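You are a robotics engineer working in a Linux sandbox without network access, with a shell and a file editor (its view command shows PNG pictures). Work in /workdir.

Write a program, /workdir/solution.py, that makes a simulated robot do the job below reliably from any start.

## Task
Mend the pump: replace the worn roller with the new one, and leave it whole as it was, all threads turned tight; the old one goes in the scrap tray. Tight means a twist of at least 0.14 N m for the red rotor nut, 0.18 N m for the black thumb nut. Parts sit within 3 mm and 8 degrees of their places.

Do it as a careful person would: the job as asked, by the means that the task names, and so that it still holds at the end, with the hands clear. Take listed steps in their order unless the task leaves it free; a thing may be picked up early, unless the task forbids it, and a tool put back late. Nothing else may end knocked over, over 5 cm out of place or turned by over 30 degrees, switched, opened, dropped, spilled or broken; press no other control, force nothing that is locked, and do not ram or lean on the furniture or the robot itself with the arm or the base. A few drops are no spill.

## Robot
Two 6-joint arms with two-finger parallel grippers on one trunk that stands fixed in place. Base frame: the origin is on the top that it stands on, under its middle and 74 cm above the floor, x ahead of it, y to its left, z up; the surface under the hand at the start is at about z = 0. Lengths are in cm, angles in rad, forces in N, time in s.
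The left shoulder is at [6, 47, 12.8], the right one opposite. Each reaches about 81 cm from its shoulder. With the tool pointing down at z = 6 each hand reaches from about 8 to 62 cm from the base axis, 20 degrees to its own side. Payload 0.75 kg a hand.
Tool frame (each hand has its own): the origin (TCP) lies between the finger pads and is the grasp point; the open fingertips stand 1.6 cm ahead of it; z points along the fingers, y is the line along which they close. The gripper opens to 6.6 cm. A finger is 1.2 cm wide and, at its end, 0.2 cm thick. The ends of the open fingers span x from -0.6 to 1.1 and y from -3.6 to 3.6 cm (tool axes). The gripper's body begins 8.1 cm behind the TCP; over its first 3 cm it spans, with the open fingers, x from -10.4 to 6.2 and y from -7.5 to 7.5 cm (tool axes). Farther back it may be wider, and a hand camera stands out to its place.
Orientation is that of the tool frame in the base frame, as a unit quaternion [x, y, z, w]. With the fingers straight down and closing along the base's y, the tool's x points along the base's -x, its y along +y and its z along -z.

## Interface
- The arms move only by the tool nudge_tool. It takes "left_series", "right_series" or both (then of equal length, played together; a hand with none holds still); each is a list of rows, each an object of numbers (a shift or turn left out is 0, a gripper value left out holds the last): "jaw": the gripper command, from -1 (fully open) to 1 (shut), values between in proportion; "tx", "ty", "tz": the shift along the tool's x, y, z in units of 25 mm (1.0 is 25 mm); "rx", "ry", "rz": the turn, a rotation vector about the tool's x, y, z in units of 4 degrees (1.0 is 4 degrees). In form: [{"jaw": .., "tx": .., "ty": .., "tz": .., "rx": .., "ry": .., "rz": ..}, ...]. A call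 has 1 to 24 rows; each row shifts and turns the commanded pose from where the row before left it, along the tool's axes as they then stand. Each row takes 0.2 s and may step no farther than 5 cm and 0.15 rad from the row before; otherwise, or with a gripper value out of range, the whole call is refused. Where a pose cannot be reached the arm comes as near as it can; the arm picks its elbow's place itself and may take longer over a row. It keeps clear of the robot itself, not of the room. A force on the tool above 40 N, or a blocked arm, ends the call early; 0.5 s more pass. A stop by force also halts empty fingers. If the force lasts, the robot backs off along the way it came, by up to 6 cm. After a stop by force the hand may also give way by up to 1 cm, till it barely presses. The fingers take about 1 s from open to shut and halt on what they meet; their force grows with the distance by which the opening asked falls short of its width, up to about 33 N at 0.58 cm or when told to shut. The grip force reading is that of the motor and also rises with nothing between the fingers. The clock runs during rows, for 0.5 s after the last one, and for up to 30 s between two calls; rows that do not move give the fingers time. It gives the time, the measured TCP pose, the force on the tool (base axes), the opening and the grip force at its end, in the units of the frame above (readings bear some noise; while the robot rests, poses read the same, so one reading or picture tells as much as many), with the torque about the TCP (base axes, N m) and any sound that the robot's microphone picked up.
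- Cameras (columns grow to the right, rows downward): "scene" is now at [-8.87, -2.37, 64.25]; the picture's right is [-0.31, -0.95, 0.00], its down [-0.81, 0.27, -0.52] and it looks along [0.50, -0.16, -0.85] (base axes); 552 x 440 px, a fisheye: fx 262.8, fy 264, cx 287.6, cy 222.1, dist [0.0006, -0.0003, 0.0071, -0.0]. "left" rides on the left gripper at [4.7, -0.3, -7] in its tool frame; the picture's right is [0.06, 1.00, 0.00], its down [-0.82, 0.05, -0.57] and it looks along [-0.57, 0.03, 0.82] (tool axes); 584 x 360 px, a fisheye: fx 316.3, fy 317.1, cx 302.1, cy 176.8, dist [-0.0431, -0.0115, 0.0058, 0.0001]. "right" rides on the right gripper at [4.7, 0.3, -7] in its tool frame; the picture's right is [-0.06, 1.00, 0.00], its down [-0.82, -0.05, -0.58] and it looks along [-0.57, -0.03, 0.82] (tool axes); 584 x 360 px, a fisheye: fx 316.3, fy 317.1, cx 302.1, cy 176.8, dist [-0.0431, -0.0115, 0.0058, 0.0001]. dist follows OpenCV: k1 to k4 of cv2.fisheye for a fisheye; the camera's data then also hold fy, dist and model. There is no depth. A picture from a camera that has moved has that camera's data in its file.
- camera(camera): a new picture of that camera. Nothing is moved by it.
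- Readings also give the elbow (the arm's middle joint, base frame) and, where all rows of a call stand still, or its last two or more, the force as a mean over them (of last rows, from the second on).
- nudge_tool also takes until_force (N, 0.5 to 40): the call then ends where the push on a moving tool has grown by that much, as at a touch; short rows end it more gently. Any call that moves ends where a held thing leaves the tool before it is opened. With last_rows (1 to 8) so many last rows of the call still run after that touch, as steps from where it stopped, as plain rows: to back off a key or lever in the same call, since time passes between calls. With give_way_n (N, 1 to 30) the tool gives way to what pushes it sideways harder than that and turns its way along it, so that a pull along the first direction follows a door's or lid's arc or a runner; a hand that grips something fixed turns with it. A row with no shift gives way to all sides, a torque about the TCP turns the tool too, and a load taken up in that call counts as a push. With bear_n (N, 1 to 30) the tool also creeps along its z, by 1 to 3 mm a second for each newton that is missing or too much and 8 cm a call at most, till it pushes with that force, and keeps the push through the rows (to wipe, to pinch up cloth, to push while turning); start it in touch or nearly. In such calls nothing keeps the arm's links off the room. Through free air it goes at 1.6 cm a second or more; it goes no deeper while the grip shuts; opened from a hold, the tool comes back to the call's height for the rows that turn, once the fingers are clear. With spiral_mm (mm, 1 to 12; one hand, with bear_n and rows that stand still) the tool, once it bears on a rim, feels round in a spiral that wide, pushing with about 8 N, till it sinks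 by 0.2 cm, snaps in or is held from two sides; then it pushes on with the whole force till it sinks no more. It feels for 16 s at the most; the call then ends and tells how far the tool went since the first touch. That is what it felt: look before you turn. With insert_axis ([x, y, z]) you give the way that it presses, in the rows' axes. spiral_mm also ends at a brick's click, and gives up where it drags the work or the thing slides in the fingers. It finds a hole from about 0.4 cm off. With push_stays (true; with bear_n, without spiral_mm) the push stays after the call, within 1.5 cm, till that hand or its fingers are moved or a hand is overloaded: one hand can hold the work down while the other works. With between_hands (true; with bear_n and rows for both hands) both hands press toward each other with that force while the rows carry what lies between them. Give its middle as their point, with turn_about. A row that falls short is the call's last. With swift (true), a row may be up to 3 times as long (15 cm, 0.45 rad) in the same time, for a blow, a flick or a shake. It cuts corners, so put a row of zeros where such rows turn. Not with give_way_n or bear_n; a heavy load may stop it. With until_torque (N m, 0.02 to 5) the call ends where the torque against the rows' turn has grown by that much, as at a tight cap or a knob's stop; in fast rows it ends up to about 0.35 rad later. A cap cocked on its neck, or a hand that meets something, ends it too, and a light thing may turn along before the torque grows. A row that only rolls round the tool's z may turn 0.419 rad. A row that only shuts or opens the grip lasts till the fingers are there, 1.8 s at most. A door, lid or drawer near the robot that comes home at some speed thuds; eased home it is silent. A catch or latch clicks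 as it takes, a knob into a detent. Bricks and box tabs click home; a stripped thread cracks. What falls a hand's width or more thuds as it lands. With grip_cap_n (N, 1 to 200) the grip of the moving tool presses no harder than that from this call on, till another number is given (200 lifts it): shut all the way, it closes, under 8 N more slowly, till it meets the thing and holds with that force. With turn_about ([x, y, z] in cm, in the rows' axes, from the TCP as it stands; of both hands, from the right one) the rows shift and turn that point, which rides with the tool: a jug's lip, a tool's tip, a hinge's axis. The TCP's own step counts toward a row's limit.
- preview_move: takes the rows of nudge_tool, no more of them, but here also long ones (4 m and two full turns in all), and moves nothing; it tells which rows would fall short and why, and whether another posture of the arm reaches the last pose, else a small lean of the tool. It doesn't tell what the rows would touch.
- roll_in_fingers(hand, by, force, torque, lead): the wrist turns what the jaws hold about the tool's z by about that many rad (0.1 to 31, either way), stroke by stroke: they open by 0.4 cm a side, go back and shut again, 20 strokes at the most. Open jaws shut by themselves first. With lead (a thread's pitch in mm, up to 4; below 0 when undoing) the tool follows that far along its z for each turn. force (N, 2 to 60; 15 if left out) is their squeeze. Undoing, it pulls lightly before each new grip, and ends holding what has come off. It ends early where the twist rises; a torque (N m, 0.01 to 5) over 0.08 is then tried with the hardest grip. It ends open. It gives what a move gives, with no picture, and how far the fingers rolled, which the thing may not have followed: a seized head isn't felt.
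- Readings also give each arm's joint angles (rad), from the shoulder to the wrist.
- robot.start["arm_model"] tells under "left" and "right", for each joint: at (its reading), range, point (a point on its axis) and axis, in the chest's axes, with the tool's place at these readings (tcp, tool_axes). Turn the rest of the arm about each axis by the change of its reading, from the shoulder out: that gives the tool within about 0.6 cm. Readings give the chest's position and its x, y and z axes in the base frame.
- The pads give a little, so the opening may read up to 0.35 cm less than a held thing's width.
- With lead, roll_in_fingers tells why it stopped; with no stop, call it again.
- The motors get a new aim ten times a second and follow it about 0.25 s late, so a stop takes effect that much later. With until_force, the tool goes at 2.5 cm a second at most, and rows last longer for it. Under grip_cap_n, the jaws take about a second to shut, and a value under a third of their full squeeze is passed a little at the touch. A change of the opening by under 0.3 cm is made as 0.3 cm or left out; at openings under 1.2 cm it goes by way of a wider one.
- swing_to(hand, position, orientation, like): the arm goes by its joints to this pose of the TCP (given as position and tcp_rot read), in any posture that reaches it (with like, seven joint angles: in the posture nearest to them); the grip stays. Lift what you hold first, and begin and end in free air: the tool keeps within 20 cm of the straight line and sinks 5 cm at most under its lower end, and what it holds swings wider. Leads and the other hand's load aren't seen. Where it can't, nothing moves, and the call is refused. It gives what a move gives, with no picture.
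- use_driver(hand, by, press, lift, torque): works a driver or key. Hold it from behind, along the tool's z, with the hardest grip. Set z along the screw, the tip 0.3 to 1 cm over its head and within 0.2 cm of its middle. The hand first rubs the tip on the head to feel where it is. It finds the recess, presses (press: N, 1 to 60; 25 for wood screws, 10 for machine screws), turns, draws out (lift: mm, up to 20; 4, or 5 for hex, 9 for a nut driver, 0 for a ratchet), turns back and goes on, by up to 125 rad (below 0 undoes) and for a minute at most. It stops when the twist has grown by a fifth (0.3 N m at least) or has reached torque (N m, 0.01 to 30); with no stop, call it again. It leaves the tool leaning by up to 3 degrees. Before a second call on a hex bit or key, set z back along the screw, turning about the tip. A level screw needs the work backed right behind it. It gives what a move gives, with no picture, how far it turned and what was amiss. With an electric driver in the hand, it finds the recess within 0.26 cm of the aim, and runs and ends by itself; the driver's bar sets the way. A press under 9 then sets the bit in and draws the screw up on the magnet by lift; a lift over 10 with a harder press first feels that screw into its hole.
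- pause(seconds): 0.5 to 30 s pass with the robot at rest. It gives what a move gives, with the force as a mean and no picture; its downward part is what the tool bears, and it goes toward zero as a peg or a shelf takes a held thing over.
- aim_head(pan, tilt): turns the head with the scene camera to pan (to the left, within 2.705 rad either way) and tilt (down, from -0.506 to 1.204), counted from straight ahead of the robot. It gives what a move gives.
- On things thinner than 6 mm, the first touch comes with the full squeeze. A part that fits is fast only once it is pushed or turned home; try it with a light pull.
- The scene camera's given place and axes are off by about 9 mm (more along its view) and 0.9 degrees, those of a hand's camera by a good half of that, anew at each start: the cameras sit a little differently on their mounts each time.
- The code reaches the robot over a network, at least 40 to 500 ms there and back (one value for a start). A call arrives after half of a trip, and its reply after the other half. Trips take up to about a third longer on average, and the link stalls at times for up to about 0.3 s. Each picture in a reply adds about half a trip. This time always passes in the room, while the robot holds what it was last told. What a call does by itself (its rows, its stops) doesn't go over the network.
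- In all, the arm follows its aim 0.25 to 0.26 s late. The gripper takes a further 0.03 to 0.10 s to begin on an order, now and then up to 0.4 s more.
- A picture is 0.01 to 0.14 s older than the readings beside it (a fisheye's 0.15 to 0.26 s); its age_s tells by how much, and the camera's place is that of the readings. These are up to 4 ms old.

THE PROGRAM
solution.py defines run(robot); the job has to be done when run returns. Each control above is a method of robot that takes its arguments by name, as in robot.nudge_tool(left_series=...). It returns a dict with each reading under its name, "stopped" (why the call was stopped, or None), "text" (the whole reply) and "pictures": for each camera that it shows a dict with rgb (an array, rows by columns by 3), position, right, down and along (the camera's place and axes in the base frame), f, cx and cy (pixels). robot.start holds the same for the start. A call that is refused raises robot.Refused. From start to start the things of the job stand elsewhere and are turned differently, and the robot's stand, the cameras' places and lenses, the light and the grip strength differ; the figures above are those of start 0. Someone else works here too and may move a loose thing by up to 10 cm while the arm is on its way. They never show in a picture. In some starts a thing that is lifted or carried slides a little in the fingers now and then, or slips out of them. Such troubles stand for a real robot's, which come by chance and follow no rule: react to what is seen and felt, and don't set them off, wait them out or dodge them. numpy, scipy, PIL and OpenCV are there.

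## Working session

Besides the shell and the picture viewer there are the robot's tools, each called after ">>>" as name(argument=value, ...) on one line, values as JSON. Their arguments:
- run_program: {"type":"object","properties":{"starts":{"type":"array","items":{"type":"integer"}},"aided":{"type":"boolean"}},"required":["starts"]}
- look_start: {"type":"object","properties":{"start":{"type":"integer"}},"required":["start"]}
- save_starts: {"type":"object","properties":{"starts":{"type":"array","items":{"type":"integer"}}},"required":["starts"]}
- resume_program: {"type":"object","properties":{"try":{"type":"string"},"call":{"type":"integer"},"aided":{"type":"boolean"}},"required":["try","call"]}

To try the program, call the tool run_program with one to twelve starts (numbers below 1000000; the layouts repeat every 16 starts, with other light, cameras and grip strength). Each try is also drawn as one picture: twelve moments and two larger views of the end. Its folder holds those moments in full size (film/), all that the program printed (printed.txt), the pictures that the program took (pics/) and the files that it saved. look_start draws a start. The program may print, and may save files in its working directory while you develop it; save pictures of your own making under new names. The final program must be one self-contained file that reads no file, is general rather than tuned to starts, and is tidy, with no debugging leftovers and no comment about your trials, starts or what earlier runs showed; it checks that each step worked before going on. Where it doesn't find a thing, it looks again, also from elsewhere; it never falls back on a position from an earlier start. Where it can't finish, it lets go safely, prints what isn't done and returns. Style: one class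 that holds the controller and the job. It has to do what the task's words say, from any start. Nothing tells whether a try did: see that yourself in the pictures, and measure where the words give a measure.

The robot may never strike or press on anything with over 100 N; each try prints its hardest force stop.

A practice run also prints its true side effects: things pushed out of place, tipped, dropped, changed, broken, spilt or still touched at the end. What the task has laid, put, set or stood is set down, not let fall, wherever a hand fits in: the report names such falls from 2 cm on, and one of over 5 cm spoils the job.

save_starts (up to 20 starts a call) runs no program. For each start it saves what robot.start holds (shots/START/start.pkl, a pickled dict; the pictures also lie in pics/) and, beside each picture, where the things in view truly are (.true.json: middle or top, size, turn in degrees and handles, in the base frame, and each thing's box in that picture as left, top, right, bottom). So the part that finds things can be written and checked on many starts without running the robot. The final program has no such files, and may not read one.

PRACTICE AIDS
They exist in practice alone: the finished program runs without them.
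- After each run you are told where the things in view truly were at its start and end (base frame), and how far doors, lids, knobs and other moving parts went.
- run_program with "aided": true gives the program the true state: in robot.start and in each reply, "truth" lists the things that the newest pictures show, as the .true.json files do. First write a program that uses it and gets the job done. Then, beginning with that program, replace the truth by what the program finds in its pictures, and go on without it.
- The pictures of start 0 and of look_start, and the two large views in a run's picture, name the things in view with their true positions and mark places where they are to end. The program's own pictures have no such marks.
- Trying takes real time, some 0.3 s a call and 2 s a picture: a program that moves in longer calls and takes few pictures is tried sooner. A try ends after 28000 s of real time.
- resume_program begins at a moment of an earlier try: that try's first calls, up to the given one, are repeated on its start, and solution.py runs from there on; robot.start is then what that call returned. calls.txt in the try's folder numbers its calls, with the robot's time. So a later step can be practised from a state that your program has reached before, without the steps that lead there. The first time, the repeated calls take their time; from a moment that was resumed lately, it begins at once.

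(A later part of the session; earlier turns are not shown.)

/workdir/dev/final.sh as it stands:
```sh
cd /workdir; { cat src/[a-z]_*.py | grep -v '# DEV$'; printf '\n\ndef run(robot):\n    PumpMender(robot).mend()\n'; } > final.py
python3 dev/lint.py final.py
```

>>> run_program(starts=[61,86,62,71,72,73,74,81], aided=true)

```text
start 61: the program ran to its end; ended at 1057 s after 530 calls; force stops 0; side effects: none; picture: runs/029_start61/film.png
truly, at the start (base frame, cm): steel rotor middle [34.7, 3.0, 7.3], turned -90.0 degrees; roller middle [44.5, 2.1, 1.1], turned 138.0 degrees; blue rotor disc middle [34.7, 3.0, 8.9], turned -90.0 degrees; amber pump guard middle [34.7, 3.0, 11.7], turned -90.0 degrees; black thumb nut middle [34.7, 9.0, 13.0], turned -90.0 degrees; black thumb nut middle [34.7, -3.0, 13.0], turned -90.0 degrees; worn roller middle [32.8, 3.0, 7.3], turned -90.0 degrees; scrap tray top [18.3, -7.2, 0.4], turned -68.0 degrees; scrap tray middle [18.3, -7.2, 1.4], turned -68.0 degrees; filling nozzle middle [32.2, 40.2, 3.4], turned 90.0 degrees; green piston middle [37.2, 40.2, 4.0], turned 90.0 degrees; leaflet middle [58.6, 3.0, 13.3], turned -90.0 degrees; filling nozzle middle [32.2, 45.0, 3.4], turned 90.0 degrees; red piston middle [37.2, 45.0, 4.0], turned 90.0 degrees; yellow pump cylinder middle [-2.3, -13.5, 2.8], turned -86.0 degrees; grey parts block middle [34.7, 45.0, 1.4], turned -90.0 degrees
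truly, at the end (base frame, cm): steel rotor middle [34.7, 3.0, 7.3], turned -91.0 degrees; roller middle [32.8, 3.0, 7.3], turned 26.0 degrees; roller middle [34.7, 1.1, 7.3], turned -91.0 degrees; blue rotor disc middle [34.7, 3.0, 8.9], turned -91.0 degrees; amber pump guard middle [34.7, 3.0, 11.7], turned -90.0 degrees; black thumb nut middle [34.7, 9.0, 13.0], turned 33.0 degrees; black thumb nut middle [34.7, -3.0, 13.0], turned -125.0 degrees; worn roller middle [18.5, -7.5, 1.5], turned 99.0 degrees; scrap tray top [18.3, -7.2, 0.4], turned -68.0 degrees; filling nozzle middle [32.2, 40.2, 3.4], turned 90.0 degrees; green piston middle [37.2, 40.2, 4.0], turned 90.0 degrees; filling nozzle middle [32.2, 45.0, 3.4], turned 90.0 degrees; red piston middle [37.2, 45.0, 4.0], turned 90.0 degrees; filling nozzle middle [32.2, 49.8, 3.4], turned 90.0 degrees; grey parts block middle [34.7, 45.0, 1.4], turned -90.0 degrees; yellow piston middle [37.2, 49.8, 4.0], turned 90.0 degrees
fit the right thumb nut: the right thumb nut didn't go on
The pump is mended.

start 86: the program ran to its end; ended at 1014 s after 456 calls; force stops 0; side effects: none; picture: runs/029_start86/film.png
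truly, at the start (base frame, cm): steel rotor middle [34.7, -7.0, 7.3], turned -90.0 degrees; roller middle [35.9, -21.9, 1.1], turned -122.0 degrees; blue rotor disc middle [34.7, -7.0, 8.9], turned -90.0 degrees; amber pump guard middle [34.7, -7.0, 11.7], turned -90.0 degrees; black thumb nut middle [34.7, -1.0, 13.0], turned -90.0 degrees; black thumb nut middle [34.7, -13.0, 13.0], turned -90.0 degrees; worn roller middle [32.8, -7.0, 7.3], turned -90.0 degrees; scrap tray top [40.6, -34.6, 0.4], turned -84.0 degrees; scrap tray middle [40.6, -34.6, 1.4], turned -84.0 degrees; leaflet middle [52.5, -4.1, 13.3], turned -86.0 degrees; filling nozzle middle [32.2, 30.2, 3.4], turned 90.0 degrees; green piston middle [37.2, 30.2, 4.0], turned 90.0 degrees; filling nozzle middle [32.2, 35.0, 3.4], turned 90.0 degrees; red piston middle [37.2, 35.0, 4.0], turned 90.0 degrees; grey parts block middle [34.7, 35.0, 1.4], turned -90.0 degrees; purple nozzle cap middle [24.7, 35.0, 0.8], turned 90.0 degrees
truly, at the end (base frame, cm): steel rotor middle [34.7, -7.0, 7.3], turned -91.0 degrees; roller middle [32.8, -6.9, 7.3], turned -61.0 degrees; blue rotor disc middle [34.7, -7.0, 8.9], turned -91.0 degrees; amber pump guard middle [34.7, -7.0, 11.7], turned -90.0 degrees; black thumb nut middle [34.7, -1.0, 13.0], turned -102.0 degrees; black thumb nut middle [34.7, -13.0, 13.0], turned -95.0 degrees; worn roller middle [40.6, -34.2, 1.5], turned 86.0 degrees; scrap tray top [40.6, -34.6, 0.4], turned -84.0 degrees; filling nozzle middle [32.2, 30.2, 3.4], turned 90.0 degrees; filling nozzle middle [32.2, 35.0, 3.4], turned 90.0 degrees; green piston middle [37.2, 30.2, 4.0], turned 90.0 degrees; red piston middle [37.2, 35.0, 4.0], turned 90.0 degrees; filling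 nozzle middle [32.2, 39.8, 3.4], turned 90.0 degrees; yellow piston middle [37.2, 39.8, 4.0], turned 90.0 degrees; grey parts block middle [34.7, 35.0, 1.4], turned -90.0 degrees; scrap tray middle [40.6, -34.6, 1.4], turned -84.0 degrees
The pump is mended.

start 62: the program ran to its end; ended at 903 s after 498 calls; force stops 0; side effects: none; picture: runs/029_start62/film.png
truly, at the start (base frame, cm): steel rotor middle [34.7, -2.0, 7.3], turned -90.0 degrees; roller middle [45.1, 2.3, 1.1], turned -150.0 degrees; blue rotor disc middle [34.7, -2.0, 8.9], turned -90.0 degrees; amber pump guard middle [34.7, -2.0, 11.7], turned -90.0 degrees; black thumb nut middle [34.7, 4.0, 13.0], turned -90.0 degrees; black thumb nut middle [34.7, -8.0, 13.0], turned -90.0 degrees; worn roller middle [32.8, -2.0, 7.3], turned -90.0 degrees; scrap tray top [39.1, -19.8, 0.4], turned 19.0 degrees; scrap tray middle [39.1, -19.8, 1.4], turned 19.0 degrees; filling nozzle middle [32.2, 35.2, 3.4], turned 90.0 degrees; green piston middle [37.2, 35.2, 4.0], turned 90.0 degrees; leaflet middle [58.6, -2.0, 13.3], turned -90.0 degrees; filling nozzle middle [32.2, 40.0, 3.4], turned 90.0 degrees; yellow pump cylinder middle [-2.3, -18.5, 2.8], turned -86.0 degrees; red piston middle [37.2, 40.0, 4.0], turned 90.0 degrees; grey parts block middle [34.7, 40.0, 1.4], turned -90.0 degrees
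truly, at the end (base frame, cm): steel rotor middle [34.7, -2.0, 7.3], turned -90.0 degrees; roller middle [32.7, -2.0, 7.3], turned 92.0 degrees; roller middle [34.7, -3.8, 7.3], turned -90.0 degrees; blue rotor disc middle [34.7, -2.0, 8.9], turned -90.0 degrees; amber pump guard middle [34.7, -2.0, 11.7], turned -90.0 degrees; black thumb nut middle [34.7, 4.0, 13.0], turned 31.0 degrees; black thumb nut middle [34.7, -8.0, 13.0], turned 173.0 degrees; worn roller middle [39.3, -19.6, 1.5], turned -152.0 degrees; scrap tray top [39.1, -19.8, 0.4], turned 19.0 degrees; filling nozzle middle [32.2, 35.2, 3.4], turned 90.0 degrees; green piston middle [37.2, 35.2, 4.0], turned 90.0 degrees; filling nozzle middle [32.2, 40.0, 3.4], turned 90.0 degrees; red piston middle [37.2, 40.0, 4.0], turned 90.0 degrees; filling nozzle middle [32.2, 44.8, 3.4], turned 90.0 degrees; yellow piston middle [37.2, 44.8, 4.0], turned 90.0 degrees; grey parts block middle [34.7, 40.0, 1.4], turned -90.0 degrees
fit the disc: the disc is no longer where it was
The pump is mended.

start 71: the program ran to its end; ended at 1056 s after 542 calls; force stops 0; side effects: none; picture: runs/029_start71/film.png
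truly, at the start (base frame, cm): steel rotor middle [34.7, 3.0, 7.3], turned -90.0 degrees; roller middle [42.0, -8.1, 1.1], turned 91.0 degrees; blue rotor disc middle [34.7, 3.0, 8.9], turned -90.0 degrees; amber pump guard middle [34.7, 3.0, 11.7], turned -90.0 degrees; black thumb nut middle [34.7, 9.0, 13.0], turned -90.0 degrees; black thumb nut middle [34.7, -3.0, 13.0], turned -90.0 degrees; worn roller middle [32.8, 3.0, 7.3], turned -90.0 degrees; scrap tray top [29.5, -30.0, 0.4], turned 42.0 degrees; scrap tray middle [29.5, -30.0, 1.4], turned 42.0 degrees; leaflet middle [56.6, 1.3, 13.3], turned -94.0 degrees; filling nozzle middle [32.2, 40.2, 3.4], turned 90.0 degrees; yellow pump cylinder middle [-2.3, -13.5, 2.8], turned -86.0 degrees; green piston middle [37.2, 40.2, 4.0], turned 90.0 degrees; filling nozzle middle [32.2, 45.0, 3.4], turned 90.0 degrees; red piston middle [37.2, 45.0, 4.0], turned 90.0 degrees; purple nozzle cap middle [24.7, 45.0, 0.8], turned 90.0 degrees
truly, at the end (base frame, cm): steel rotor middle [34.7, 3.0, 7.3], turned -89.0 degrees; roller middle [32.8, 3.0, 7.3], turned -103.0 degrees; roller middle [34.7, 1.1, 7.3], turned -89.0 degrees; blue rotor disc middle [34.7, 2.9, 8.9], turned -89.0 degrees; amber pump guard middle [34.7, 3.0, 11.7], turned -90.0 degrees; black thumb nut middle [34.7, 9.0, 13.0], turned -179.0 degrees; black thumb nut middle [34.7, -3.0, 13.0], turned -101.0 degrees; worn roller middle [29.8, -29.9, 1.5], turned 177.0 degrees; scrap tray top [29.5, -30.0, 0.4], turned 42.0 degrees; filling nozzle middle [32.2, 40.2, 3.4], turned 90.0 degrees; green piston middle [37.2, 40.2, 4.0], turned 90.0 degrees; filling nozzle middle [32.2, 45.0, 3.4], turned 90.0 degrees; red piston middle [37.2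, 45.0, 4.0], turned 90.0 degrees; scrap tray middle [29.5, -30.0, 1.4], turned 42.0 degrees; grey parts block middle [34.7, 45.0, 1.4], turned -90.0 degrees; filling nozzle middle [32.2, 49.8, 3.4], turned 90.0 degrees
The pump is mended.

start 72: the program ran to its end; ended at 890 s after 440 calls; force stops 0; side effects: none; picture: runs/029_start72/film.png
truly, at the start (base frame, cm): steel rotor middle [29.7, -2.0, 7.3], turned -90.0 degrees; roller middle [20.7, -26.0, 1.1], turned -84.0 degrees; blue rotor disc middle [29.7, -2.0, 8.9], turned -90.0 degrees; amber pump guard middle [29.7, -2.0, 11.7], turned -90.0 degrees; black thumb nut middle [29.7, 4.0, 13.0], turned -90.0 degrees; black thumb nut middle [29.7, -8.0, 13.0], turned -90.0 degrees; worn roller middle [27.8, -2.0, 7.3], turned -90.0 degrees; scrap tray top [33.6, -24.8, 0.4], turned -93.0 degrees; leaflet middle [53.6, -2.0, 13.3], turned -90.0 degrees; scrap tray middle [33.6, -24.8, 1.4], turned -93.0 degrees; filling nozzle middle [27.2, 35.2, 3.4], turned 90.0 degrees; green piston middle [32.2, 35.2, 4.0], turned 90.0 degrees; filling nozzle middle [27.2, 40.0, 3.4], turned 90.0 degrees; red piston middle [32.2, 40.0, 4.0], turned 90.0 degrees; grey parts block middle [29.7, 40.0, 1.4], turned -90.0 degrees
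truly, at the end (base frame, cm): steel rotor middle [29.7, -2.0, 7.3], turned -91.0 degrees; roller middle [27.9, -1.9, 7.3], turned -140.0 degrees; blue rotor disc middle [29.8, -2.0, 8.9], turned -90.0 degrees; amber pump guard middle [29.7, -2.0, 11.7], turned -90.0 degrees; black thumb nut middle [29.7, 4.0, 13.0], turned 37.0 degrees; black thumb nut middle [29.7, -8.0, 13.0], turned -154.0 degrees; worn roller middle [33.3, -24.7, 1.5], turned -100.0 degrees; scrap tray top [33.6, -24.8, 0.4], turned -93.0 degrees; green piston middle [32.2, 35.2, 4.0], turned 90.0 degrees; filling nozzle middle [27.2, 35.2, 3.4], turned 90.0 degrees; red piston middle [32.2, 40.0, 4.0], turned 90.0 degrees; filling nozzle middle [27.2, 40.0, 3.4], turned 90.0 degrees; yellow piston middle [32.2, 44.8, 4.0], turned 90.0 degrees; filling nozzle middle [27.2, 44.8, 3.4], turned 90.0 degrees; grey parts block middle [29.7, 40.0, 1.4], turned -90.0 degrees; scrap tray middle [33.6, -24.8, 1.4], turned -93.0 degrees
fit the guard: the guard is no longer where it was
The pump is mended.

start 73: the program ran to its end; ended at 751 s after 421 calls; force stops 0; side effects: none; picture: runs/029_start73/film.png
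truly, at the start (base frame, cm): steel rotor middle [34.7, -2.0, 7.3], turned -90.0 degrees; roller middle [39.6, -13.7, 1.1], turned 143.0 degrees; blue rotor disc middle [34.7, -2.0, 8.9], turned -90.0 degrees; amber pump guard middle [34.7, -2.0, 11.7], turned -90.0 degrees; black thumb nut middle [34.7, 4.0, 13.0], turned -90.0 degrees; black thumb nut middle [34.7, -8.0, 13.0], turned -90.0 degrees; worn roller middle [32.8, -2.0, 7.3], turned -90.0 degrees; scrap tray top [35.0, -26.4, 0.4], turned -133.0 degrees; scrap tray middle [35.0, -26.4, 1.4], turned -133.0 degrees; leaflet middle [54.6, 5.9, 13.3], turned -83.0 degrees; filling nozzle middle [32.2, 35.2, 3.4], turned 90.0 degrees; green piston middle [37.2, 35.2, 4.0], turned 90.0 degrees; filling nozzle middle [32.2, 40.0, 3.4], turned 90.0 degrees; yellow pump cylinder middle [-2.3, -18.5, 2.8], turned -86.0 degrees; red piston middle [37.2, 40.0, 4.0], turned 90.0 degrees; grey parts block middle [34.7, 40.0, 1.4], turned -90.0 degrees
truly, at the end (base frame, cm): steel rotor middle [34.7, -2.0, 7.3], turned -89.0 degrees; roller middle [32.8, -2.0, 7.3], turned -172.0 degrees; roller middle [34.8, -3.9, 7.3], turned -90.0 degrees; blue rotor disc middle [34.8, -2.0, 8.9], turned -90.0 degrees; amber pump guard middle [34.7, -1.9, 11.7], turned -90.0 degrees; black thumb nut middle [34.7, 4.0, 13.0], turned 43.0 degrees; black thumb nut middle [34.7, -8.0, 13.0], turned 74.0 degrees; worn roller middle [34.9, -26.2, 1.5], turned -92.0 degrees; scrap tray top [35.0, -26.4, 0.4], turned -133.0 degrees; filling nozzle middle [32.2, 35.2, 3.4], turned 90.0 degrees; green piston middle [37.2, 35.2, 4.0], turned 90.0 degrees; filling nozzle middle [32.2, 40.0, 3.4], turned 90.0 degrees; red piston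 middle [37.2, 40.0, 4.0], turned 90.0 degrees; filling nozzle middle [32.2, 44.8, 3.4], turned 90.0 degrees; yellow piston middle [37.2, 44.8, 4.0], turned 90.0 degrees; scrap tray middle [35.0, -26.4, 1.4], turned -133.0 degrees
The pump is mended.

start 74: the program ran to its end; ended at 919 s after 469 calls; force stops 0; side effects: none; picture: runs/029_start74/film.png
truly, at the start (base frame, cm): steel rotor middle [29.7, -2.0, 7.3], turned -90.0 degrees; roller middle [30.5, 11.6, 1.1], turned -53.0 degrees; blue rotor disc middle [29.7, -2.0, 8.9], turned -90.0 degrees; amber pump guard middle [29.7, -2.0, 11.7], turned -90.0 degrees; black thumb nut middle [29.7, 4.0, 13.0], turned -90.0 degrees; black thumb nut middle [29.7, -8.0, 13.0], turned -90.0 degrees; worn roller middle [27.8, -2.0, 7.3], turned -90.0 degrees; scrap tray top [25.5, -30.6, 0.4], turned 177.0 degrees; scrap tray middle [25.5, -30.6, 1.4], turned 177.0 degrees; leaflet middle [50.5, -4.4, 13.3], turned -90.0 degrees; filling nozzle middle [27.2, 35.2, 3.4], turned 90.0 degrees; green piston middle [32.2, 35.2, 4.0], turned 90.0 degrees; filling nozzle middle [27.2, 40.0, 3.4], turned 90.0 degrees; red piston middle [32.2, 40.0, 4.0], turned 90.0 degrees; grey parts block middle [29.7, 40.0, 1.4], turned -90.0 degrees; purple nozzle cap middle [19.7, 40.0, 0.8], turned 90.0 degrees
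truly, at the end (base frame, cm): steel rotor middle [29.7, -2.0, 7.3], turned -90.0 degrees; roller middle [27.8, -2.0, 7.3], turned -157.0 degrees; blue rotor disc middle [29.7, -2.0, 8.9], turned -90.0 degrees; amber pump guard middle [29.8, -2.0, 11.7], turned -90.0 degrees; black thumb nut middle [29.7, 4.0, 13.0], turned -86.0 degrees; black thumb nut middle [29.7, -8.0, 13.0], turned 12.0 degrees; worn roller middle [25.5, -30.3, 1.5], turned -22.0 degrees; scrap tray top [25.6, -30.6, 0.4], turned 177.0 degrees; green piston middle [32.2, 35.2, 4.0], turned 90.0 degrees; filling nozzle middle [27.2, 35.2, 3.4], turned 90.0 degrees; red piston middle [32.2, 40.0, 4.0], turned 90.0 degrees; filling nozzle middle [27.2, 40.0, 3.4], turned 90.0 degrees; yellow piston middle [32.2, 44.8, 4.0], turned 90.0 degrees; filling nozzle middle [27.2, 44.8, 3.4], turned 90.0 degrees; grey parts block middle [29.7, 40.0, 1.4], turned -90.0 degrees; scrap tray middle [25.6, -30.6, 1.4], turned 177.0 degrees
fit the guard: the guard is no longer where it was
The pump is mended.

start 81: the program ran to its end; ended at 847 s after 411 calls; force stops 0; side effects: none; picture: runs/029_start81/film.png
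truly, at the start (base frame, cm): steel rotor middle [29.7, -7.0, 7.3], turned -90.0 degrees; roller middle [8.6, -7.2, 1.1], turned -86.0 degrees; blue rotor disc middle [29.7, -7.0, 8.9], turned -90.0 degrees; amber pump guard middle [29.7, -7.0, 11.7], turned -90.0 degrees; black thumb nut middle [29.7, -1.0, 13.0], turned -90.0 degrees; black thumb nut middle [29.7, -13.0, 13.0], turned -90.0 degrees; worn roller middle [27.8, -7.0, 7.3], turned -90.0 degrees; scrap tray top [31.8, -25.9, 0.4], turned -110.0 degrees; scrap tray middle [31.8, -25.9, 1.4], turned -110.0 degrees; leaflet middle [52.7, -5.0, 13.3], turned -89.0 degrees; filling nozzle middle [27.2, 30.2, 3.4], turned 90.0 degrees; green piston middle [32.2, 30.2, 4.0], turned 90.0 degrees; filling nozzle middle [27.2, 35.0, 3.4], turned 90.0 degrees; red piston middle [32.2, 35.0, 4.0], turned 90.0 degrees; grey parts block middle [29.7, 35.0, 1.4], turned -90.0 degrees; purple nozzle cap middle [19.7, 35.0, 0.8], turned 90.0 degrees
truly, at the end (base frame, cm): steel rotor middle [29.7, -7.0, 7.3], turned -90.0 degrees; roller middle [27.8, -7.0, 7.3], turned -49.0 degrees; blue rotor disc middle [29.7, -7.0, 8.9], turned -90.0 degrees; amber pump guard middle [29.7, -6.9, 11.7], turned -90.0 degrees; black thumb nut middle [29.7, -1.0, 13.0], turned -141.0 degrees; black thumb nut middle [29.7, -13.0, 13.0], turned 124.0 degrees; worn roller middle [32.0, -25.8, 1.5], turned -83.0 degrees; scrap tray top [31.9, -25.9, 0.4], turned -110.0 degrees; green piston middle [32.2, 30.2, 4.0], turned 90.0 degrees; red piston middle [32.2, 35.0, 4.0], turned 90.0 degrees; filling nozzle middle [27.2, 30.2, 3.4], turned 90.0 degrees; filling nozzle middle [27.2, 35.0, 3.4], turned 90.0 degrees; yellow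 piston middle [32.2, 39.8, 4.0], turned 90.0 degrees; filling nozzle middle [27.2, 39.8, 3.4], turned 90.0 degrees; grey parts block middle [29.7, 35.0, 1.4], turned -90.0 degrees; scrap tray middle [31.9, -25.9, 1.4], turned -110.0 degrees
The pump is mended.
```

```bash
cd /workdir; ls; ls runs | tail -15; grep -E '==|!!' runs/029_start61/out.txt | head -80
```

```text
dev
final.py
pics
runs
shots
solution.py
src
src_021
src_027
start0
view
028_start64
028_start65
028_start66
028_start67
028_start68
028_start70
028_start86
029_start61
029_start62
029_start71
029_start72
029_start73
029_start74
029_start81
029_start86
[0] == find the pump 0 t 0.0
[6] == calibrate the right arm 0 t 8.3
[16] == calibrate the left arm 0 t 24.9
[27] == take off the left thumb nut 0 t 44.8
[57] == take off the right thumb nut 0 t 129.6
[88] == take off the guard 0 t 220.4
[106] == take off the rotor nut 0 t 252.4
[140] == take off the disc 0 t 346.8
[155] == find the worn roller 0 t 369.7
[157] == scrap the worn roller 0 t 373.7
[200] == fit the new roller 0 t 442.3
[261] == fit the disc 0 t 547.6
[261] !! FOOL disc [-6.88 22.86] [-10.73  26.97] None
[287] == fit the rotor nut 0 t 584.3
[287] !! FOOL rotor nut [ 0.   16.92] [-3.28 13.07] None
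[334] == fit the guard 0 t 687.5
[334] !! FOOL guard [-16.02   8.04] [-22.42   1.88] None
[364] == fit the right thumb nut 0 t 733.1
[364] !! FOOL right thumb nut [  0.1  -16.97] [  0.55 -26.5 ] None
[426] !! the right thumb nut didn't go on 
[426] == fit the right thumb nut 1 t 818.1
[469] == fit the left thumb nut 0 t 911.9
[469] !! FOOL left thumb nut [-6.95 13.98] [-5.67 23.42] None
[525] == check the scrap tray 0 t 1045.7
[529] == clear the left hand 0 t 1053.1
[529] == clear the right hand 0 t 1053.1
```

```bash
cd /workdir; sh dev/final.sh; wc -l final.py; sed -n 1,420p final.py
```

```text
unused in rows {'self'}
unused in best_fit {'self'}
unused in room_for {'self'}
unused in yaws_at_pump {'self'}
unused globals []
undefined set()
unknown self attrs set()
1764 lines
1763 final.py
"""Mends the dosing pump: takes it apart, swaps the worn roller for the new one, builds it up again.

Lengths are in cm. Unless said otherwise a pose is a 4 x 4 matrix in the pump's frame, whose origin
lies on the bench under the rotor, with y along the guard and z up. The arms' readings are some
degrees off, so the hand cameras keep measuring the pump, and a filter learns each arm's errors.
"""
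from itertools import product
from types import SimpleNamespace

import cv2
import numpy as np
from scipy.ndimage import binary_fill_holes
from scipy.spatial.transform import Rotation

HANDS = ("left", "right")
UP = np.array([0.0, 0.0, 1.0])


# ---------------------------------------------------------------- poses and kinematics

def rot(vector):
    return cv2.Rodrigues(np.array(vector, float))[0]


def rotvec(matrix):
    return Rotation.from_matrix(matrix).as_rotvec()


def pose(place=(0, 0, 0), turn=(0, 0, 0)):
    """A pose from a place and a rotation vector or matrix."""
    result = np.eye(4)
    result[:3, :3] = turn if np.ndim(turn) == 2 else rot(turn)
    result[:3, 3] = place
    return result


def twist(step):
    return pose(step[:3], step[3:])


def untwist(frame):
    return np.r_[frame[:3, 3], rotvec(frame[:3, :3])]


def inv(frame):
    return pose(-frame[:3, :3].T @ frame[:3, 3], frame[:3, :3].T)


def apply(frame, points):
    return np.asarray(points, float) @ frame[:3, :3].T + frame[:3, 3]


def lowest(frame, points):
    return apply(frame, points)[:, 2].min()


def shifted(frame, offset):
    return pose(offset) @ frame


def raised(frame, height):
    return shifted(frame, UP * height)


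def gap(start, goal):
    """The shift and the turn that lead from one pose to another, in the outer axes."""
    return np.r_[goal[:3, 3] - start[:3, 3], rotvec(goal[:3, :3] @ start[:3, :3].T)]


def moved(frame, step):
    return pose(frame[:3, 3] + step[:3], rot(step[3:]) @ frame[:3, :3])


def rolled(tool, angle):
    return tool @ pose(turn=UP * angle)


def pointing_down(place, yaw=0.0, lean=0.0, side=0.0):
    """A tool pose. At yaw 0 the camera faces ahead; lean tips the fingers away from it, and side to the left."""
    return pose(place, rot(UP * yaw) @ rot([side, -lean, 0]) @ np.diag([-1.0, 1.0, -1.0]))


def yaw_of(tool):
    return np.arctan2(-tool[0, 1], tool[1, 1])


def heading(frame):
    return np.arctan2(frame[1, 0] - frame[0, 1], frame[0, 0] + frame[1, 1])


def tilt(frame):
    return np.arccos(np.clip(frame[2, 2], -1, 1))


def apart(first, second):
    return np.linalg.norm(first[:2, 3] - second[:2, 3])


def scatter(*sizes):
    """The covariance of a twist with these standard deviations."""
    return np.diag(sizes) ** 2


def wrapped(angle, period=2 * np.pi):
    return (angle + period / 2) % period - period / 2


def unit(vectors):
    return vectors / (np.linalg.norm(vectors, axis=-1, keepdims=True) + 1e-12)


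JOINTS = [0, 1, 3, 4, 5, 6]


def make_chain(model, chest):
    tool = Rotation.from_matrix(np.array(model["tool_axes"]).T).as_matrix()
    return SimpleNamespace(
        zero=np.array(model["at"])[JOINTS], limits=np.array(model["range"])[JOINTS],
        points=np.array(model["point"])[JOINTS] + chest, axes=unit(np.array(model["axis"])[JOINTS]),
        tool=pose(np.array(model["tcp"]) + chest, tool), sense=np.sign(tool[:, 2] @ model["axis"][6]))


def forward(chain, angles):
    """The tool's pose in the base frame and its Jacobian."""
    turn, shift, axes, points = np.eye(3), np.zeros(3), [], []
    for axis, point, angle in zip(chain.axes, chain.points, angles - chain.zero):
        axes.append(turn @ axis)
        points.append(turn @ point + shift)
        turn = turn @ rot(axis * angle)
        shift = points[-1] - turn @ point
    tool = pose(shift, turn) @ chain.tool
    return tool, np.vstack([np.cross(axes, tool[:3, 3] - np.array(points)).T, np.transpose(axes)])


def inverse(chain, goal, angles, least_bend=0.24):
    """Joint angles near the given ones for a pose, elbow up, and by how much they miss it."""
    weights = np.array([1, 1, 1, 20, 20, 20])
    low = np.r_[np.maximum(chain.limits[:5, 0], [-9, -9, least_bend, -9, -9]), -9]
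    high = np.r_[chain.limits[:5, 1], 9]
    for _ in range(40):
        tool, jacobian = forward(chain, angles)
        error, jacobian = weights * gap(tool, goal), weights[:, None] * jacobian
        if np.linalg.norm(error) < 1e-3:
            break
        step = jacobian.T @ np.linalg.solve(jacobian @ jacobian.T + 0.05 * np.eye(6), error)
        angles = np.clip(angles + step * min(1, 0.4 / np.abs(step).max()), low, high)
    return angles, np.linalg.norm(error)


# ---------------------------------------------------------------- pictures

def make_view(picture):
    axes = np.array([picture["right"], picture["down"], picture["along"]]).T
    rgb = np.asarray(picture["rgb"], np.float32)
    return SimpleNamespace(
        rgb=cv2.GaussianBlur(rgb, (0, 0), 0.7), hidden=np.zeros(rgb.shape[:2], np.uint8),
        given=pose(picture["position"], Rotation.from_matrix(axes).as_matrix()),
        focal=np.array([picture["f"], picture["fy"]]), centre=np.array([picture["cx"], picture["cy"]]),
        lens=np.r_[np.array(picture["dist"])[::-1], 1.0])


def project(view, points):
    """Pixels of points in the camera's frame."""
    side = np.maximum(np.hypot(points[..., 0], points[..., 1]), 1e-9)
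    angle = np.arctan2(side, points[..., 2])
    bent = angle * np.polyval(view.lens, np.minimum(angle, 1.5) ** 2)
    return points[..., :2] * (bent / side)[..., None] * view.focal + view.centre


def rays(view, pixels):
    """Directions of pixels in the camera's frame."""
    flat = (np.asarray(pixels, float) - view.centre) / view.focal
    bent = np.maximum(np.linalg.norm(flat, axis=-1), 1e-9)
    angle = bent
    for _ in range(8):
        angle = bent / np.polyval(view.lens, angle ** 2)
    return np.concatenate([flat * (np.sin(angle) / bent)[..., None], np.cos(angle)[..., None]], -1)


def pixels_of(view, points):
    return project(view, apply(inv(view.camera), points))


def sample(image, pixels):
    grid = np.asarray(pixels, np.float32).reshape(len(pixels), -1, 2)
    values = cv2.remap(image, grid[..., 0], grid[..., 1], cv2.INTER_LINEAR, borderMode=cv2.BORDER_REPLICATE)
    return values.reshape(pixels.shape[:-1] + image.shape[2:])


def in_sight(view, pixels):
    height, width = view.hidden.shape
    inside = (pixels > 4).all(-1) & (pixels < [width - 5, height - 5]).all(-1)
    return inside & (sample(view.hidden, pixels) == 0)


def hide(view, points):
    """Marks the hull of some points (camera frame) as covered."""
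    pixels = np.clip(project(view, points), -2000, 2000)
    hull = cv2.convexHull(np.round(pixels).astype(np.int32))
    cv2.fillPoly(view.hidden, [hull], 255)
    cv2.polylines(view.hidden, [hull], True, 255, 7)


def without(view, solids, place=np.eye(4)):
    """The same picture with these solids marked as covered."""
    view = SimpleNamespace(**{**vars(view), "hidden": view.hidden.copy()})
    for solid in solids:
        hide(view, apply(inv(view.camera) @ place, corners([solid])))
    return view


# What tells a part from its surroundings: weights of the shares of red, green and blue, and of brightness.
CUES = {"amber": (3, 0, -3, 0), "steel": (8, 0, -8, 0), "blue": (-2, -2, 4, 0), "red": (3, -3, 0, 0),
        "not red": (-3, 3, 0, 0), "light": (0, 0, 0, 1), "dark": (0, 0, 0, -1)}


def contrast(colour, inner, outer):
    """How well two colours suit the inside and the outside of an edge."""
    if colour == "any":
        return np.linalg.norm(np.log((inner + 10) / (outer + 10)), axis=-1)
    totals = inner.sum(-1, keepdims=True) + 30, outer.sum(-1, keepdims=True) + 30
    return np.concatenate([inner / totals[0] - outer / totals[1], np.log(totals[0] / totals[1])], -1) @ CUES[colour]


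# ---------------------------------------------------------------- shapes and their outlines

def slab(half, corner, bottom, top, colour=None, at=(0, 0), **details):
    """An upright prism with round corners; one without a colour only hides what lies behind it.

    weight is how far its outline is trusted, bevel the radius of its top edge, and an arc (half an
    angle) makes a cylinder a piece of a wall 1 cm thick.
    """
    return SimpleNamespace(**{"weight": 1.0, "bevel": 0.0, "arc": None, **details}, half=np.array(half, float),
                           corner=corner, bottom=bottom, top=top, colour=colour, at=np.array(at, float))


def cylinder(radius, bottom, top, colour=None, at=(0, 0), **details):
    return slab((radius, radius), radius, bottom, top, colour, at, **details)


def set_at(solids, place, trust=1.0):
    return [SimpleNamespace(**{**vars(solid), "at": solid.at + place[:2], "bottom": solid.bottom + place[2],
                               "top": solid.top + place[2], "weight": solid.weight * trust}) for solid in solids]


def rim(solid):
    """Points round a solid's plan, and their outward normals."""
    core = solid.half - solid.corner
    count = 8 if core.any() else int(np.clip(8 * solid.corner + 2, 3, 12)) * 4
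    angles = ((np.arange(count) + 0.5) * 2 / count - 1) * (solid.arc or np.pi)
    normals = [np.c_[np.cos(angles), np.sin(angles)]]
    points = [normals[0] * solid.corner + np.sign(normals[0]) * core]
    for axis in np.flatnonzero(core):
        along = np.linspace(-1, 1, int(4.5 * core[axis]) + 2)[:, None] * core * np.eye(2)[axis]
        for normal in (np.eye(2)[1 - axis], -np.eye(2)[1 - axis]):
            points.append(along + normal * solid.half)
            normals.append(np.tile(normal, (len(along), 1)))
    return np.vstack(points) + solid.at, np.vstack(normals)


def corners(solids):
    plans = [(rim(solid)[0], z) for solid in solids for z in (solid.bottom, solid.top)]
    return np.vstack([np.c_[plan, np.full(len(plan), z)] for plan, z in plans])


def plan_distance(solid, points):
    offsets = points[..., :2] - solid.at
    sides = np.abs(offsets) - (solid.half - solid.corner)
    beyond = np.linalg.norm(np.maximum(sides, 0), axis=-1) + np.minimum(sides.max(-1), 0) - solid.corner
    if solid.arc is None:
        return beyond
    bearing = np.abs(np.arctan2(offsets[..., 1], offsets[..., 0]))
    return np.maximum(np.abs(beyond + 0.5) - 0.5, (bearing - solid.arc) * solid.corner)


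def distance(solid, points):
    return np.maximum(plan_distance(solid, points), np.maximum(points[:, 2] - solid.top, solid.bottom - points[:, 2]))


def covers(solid, eye, points):
    """Whether a solid stands between the eye and each point."""
    if solid.top - solid.bottom < 0.1:
        return np.zeros(len(points), bool)
    way = points - eye
    drop = np.where(np.abs(way[:, 2:]) < 1e-6, 1e-6, way[:, 2:])
    ends = np.clip(np.sort((np.array([solid.bottom + 0.03, solid.top - 0.03]) - eye[2]) / drop, axis=1), 0, 1)
    parts = ends[:, :1] + (ends[:, 1:] - ends[:, :1]) * np.linspace(0, 1, 14)
    near = plan_distance(solid, eye + parts[..., None] * way[:, None]).min(1) < 0.08
    return near & (ends[:, 1] > ends[:, 0])


def silhouette(solid, eye):
    """Points on a solid's outline, with their tangents and outward directions."""
    plan, normals = rim(solid)
    facing = ((eye[:2] - plan) * normals).sum(1) > 0
    upper, lower = facing != (eye[2] > solid.top), (facing != (eye[2] < solid.bottom)) & (not solid.bevel)
    if solid.top == solid.bottom:
        upper, lower = np.ones(len(plan), bool), np.zeros(len(plan), bool)
    rows = np.r_[np.flatnonzero(upper), np.flatnonzero(lower)]
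    side = np.repeat([1.0, -1.0], [upper.sum(), lower.sum()])
    points = np.c_[plan[rows], np.where(side > 0, solid.top, solid.bottom)]
    tangents = np.c_[-normals[rows, 1], normals[rows, 0], 0 * side]
    diagonal = np.c_[normals[rows], side * (solid.top > solid.bottom)]
    outward = unit(np.cross(tangents, points - eye))
    outward *= np.sign((outward * diagonal).sum(1))[:, None]
    points += solid.bevel * (outward - diagonal)
    away = np.linalg.norm(eye[:2] - solid.at)
    is_round = np.all(solid.half == solid.corner) and not solid.arc
    if is_round and solid.top - solid.bottom > 1 and away > solid.corner + 0.5:
        heights = np.arange(solid.bottom + 0.25, solid.top - 0.2, max(0.2, (solid.top - solid.bottom) / 14))
        for angle in np.arctan2(*(eye[:2] - solid.at)[::-1]) + np.array([-1, 1]) * np.arccos(solid.corner / away):
            normal = np.array([np.cos(angle), np.sin(angle), 0])
            points = np.vstack([points, np.r_[solid.at, 0] + solid.corner * normal + heights[:, None] * UP])
            tangents = np.vstack([tangents, np.tile(UP, (len(heights), 1))])
            outward = np.vstack([outward, np.tile(normal, (len(heights), 1))])
    return points, tangents, outward


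def outline(solids, eye):
    """The visible outline of solids: points, tangents, outward directions, colours and weights."""
    found = []
    for solid in solids:
        if solid.colour:
            points, tangents, outward = silhouette(solid, eye)
            each = np.ones(len(points))
            found.append((points, tangents, outward, np.full(len(points), solid.colour), solid.weight * each,
                          len(found) * each))
    *columns, owners = [np.concatenate(column) for column in zip(*found)]
    seen = np.ones(len(owners), bool)
    for index, solid in enumerate(sorted(solids, key=lambda solid: not solid.colour)):
        seen &= (owners == index) | ~covers(solid, eye, columns[0])
    return [column[seen] for column in columns]


FULL_OPENING = 6.6
FINGER_TIP = np.array([[0.83, 0.0, 1.608], [-0.144, -0.011, 1.591]])
FINGER_INNER_EDGE = np.array([FINGER_TIP[1], [-2.193, 0.565, -4.0]])
FINGER_OUTER_EDGE = np.array([[0.83, 0.205, 1.608], [1.653, 1.98, -2.5]])


def on_finger(points, side, opening):
    return (np.asarray(points) + [0, opening / 2, 0]) * [1, side, 1]


def finger_outline(opening):
    found = []
    for side in (-1, 1):
        for ends, parts, outward in ((FINGER_TIP, np.linspace(0.2, 0.8, 6), [0, -1, 1]),
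                                     (FINGER_INNER_EDGE, np.linspace(0.05, 1, 24), [-1, -1, 0]),
                                     (FINGER_OUTER_EDGE, np.linspace(0.08, 0.85, 20), [1, 1, 1])):
            start, end = on_finger(ends, side, opening)
            each = np.ones((len(parts), 1))
            found.append((start + parts[:, None] * (end - start), each * (end - start),
                          each * outward * [1, side, 1], np.full(len(parts), "dark"), each[:, 0]))
    return [np.concatenate(column) for column in zip(*found)]


# ---------------------------------------------------------------- fitting outlines to pictures

def lay_out(view, edges, placed):
    """Pixels and outward normals of an outline whose frame is placed so in the camera's."""
    points, tangents, outward = edges[:3]
    pixels, along, out = (project(view, apply(placed, points + 0.01 * step)) for step in (0, tangents, outward))
    normals = unit((along - pixels)[:, ::-1] * [1, -1])
    return pixels, normals * np.sign((normals * (out - pixels)).sum(1))[:, None]


def seek_edges(view, pixels, normals, colours, reach):
    """How far along each normal the part's colour ends, and whether it does within reach."""
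    steps = np.arange(-reach - 3, reach + 3.1, 0.5)
    line = pixels[:, None] + steps[:, None] * normals[:, None]
    across = (normals[:, ::-1] * [1, -1])[:, None]
    rgb = sum(sample(view.rgb, line + side * across) for side in (-1.2, 0, 1.2)) / 3
    slope = np.linalg.norm(rgb[:, 6:-4] - rgb[:, 4:-6], axis=-1)
    fall, steps = np.zeros((len(pixels), len(steps) - 12)), steps[6:-6]
    for colour in set(colours):
        fall[colours == colour] = contrast(colour, rgb[colours == colour, 1:-11], rgb[colours == colour, 11:-1])
    before, here, after = slope[:, :-2], slope[:, 1:-1], slope[:, 2:]
    score = ((here >= before) & (here > after) & (fall > 0.15)) * np.minimum(fall, 0.8) * np.sqrt(here)
    score = score * np.exp(-(steps / reach) ** 2)
    offsets = steps + 0.25 * (before - after) / np.minimum(before - 2 * here + after, -1e-6)
    return offsets[np.arange(len(pixels)), score.argmax(1)], score.max(1) > 0


def agreement(view, edges, pixels, normals):
    """How well each of several layouts (second axis) of an outline lies on its colours."""
    score = 0
    for colour in set(edges[3]):
        mine = edges[3] == colour
        inner, outer = (sample(view.rgb, pixels[mine] + side * normals[mine]) for side in (-2, 2))
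        fall = np.clip(contrast(colour, inner, outer), 0, 0.5) * (sample(view.hidden, pixels[mine]) == 0)
        score = score + edges[4][mine] @ fall
    return score


def slide(view, edges, placed, span):
    """The rays to an outline's middle, as expected and where it lies best within span pixels."""
    pixels, normals = lay_out(view, edges, placed)
    shifts = np.mgrid[-span:span + 1:2, -span:span + 1:2].reshape(2, -1).T
    score = agreement(view, edges, pixels[:, None] + shifts, normals[:, None])
    middle = np.median(pixels, 0)
    return rays(view, middle), rays(view, middle + shifts[np.argmax(score)])


def fit(view, edges_from, expected, spread, start=None, reaches=(8, 5, 3, 2)):
    """Fits a frame's pose in the camera's to the picture.

    edges_from gives the frame's outline from an eye; expected and spread (a covariance of a twist in
    that frame) are what is known beforehand. The result's share is the part of the outline that fits.
    """
    placed = expected if start is None else start
    known = np.linalg.inv(spread)
    result = SimpleNamespace(placed=expected, spread=spread, count=0, share=0.0)
    for reach in reaches:
        edges = edges_from(inv(placed)[:3, 3])
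        pixels, normals = lay_out(view, edges, placed)
        seen = np.flatnonzero(in_sight(view, pixels))
        if len(seen) < 8:
            return result
        offsets, found = seek_edges(view, pixels[seen], normals[seen], edges[3][seen], reach)
```

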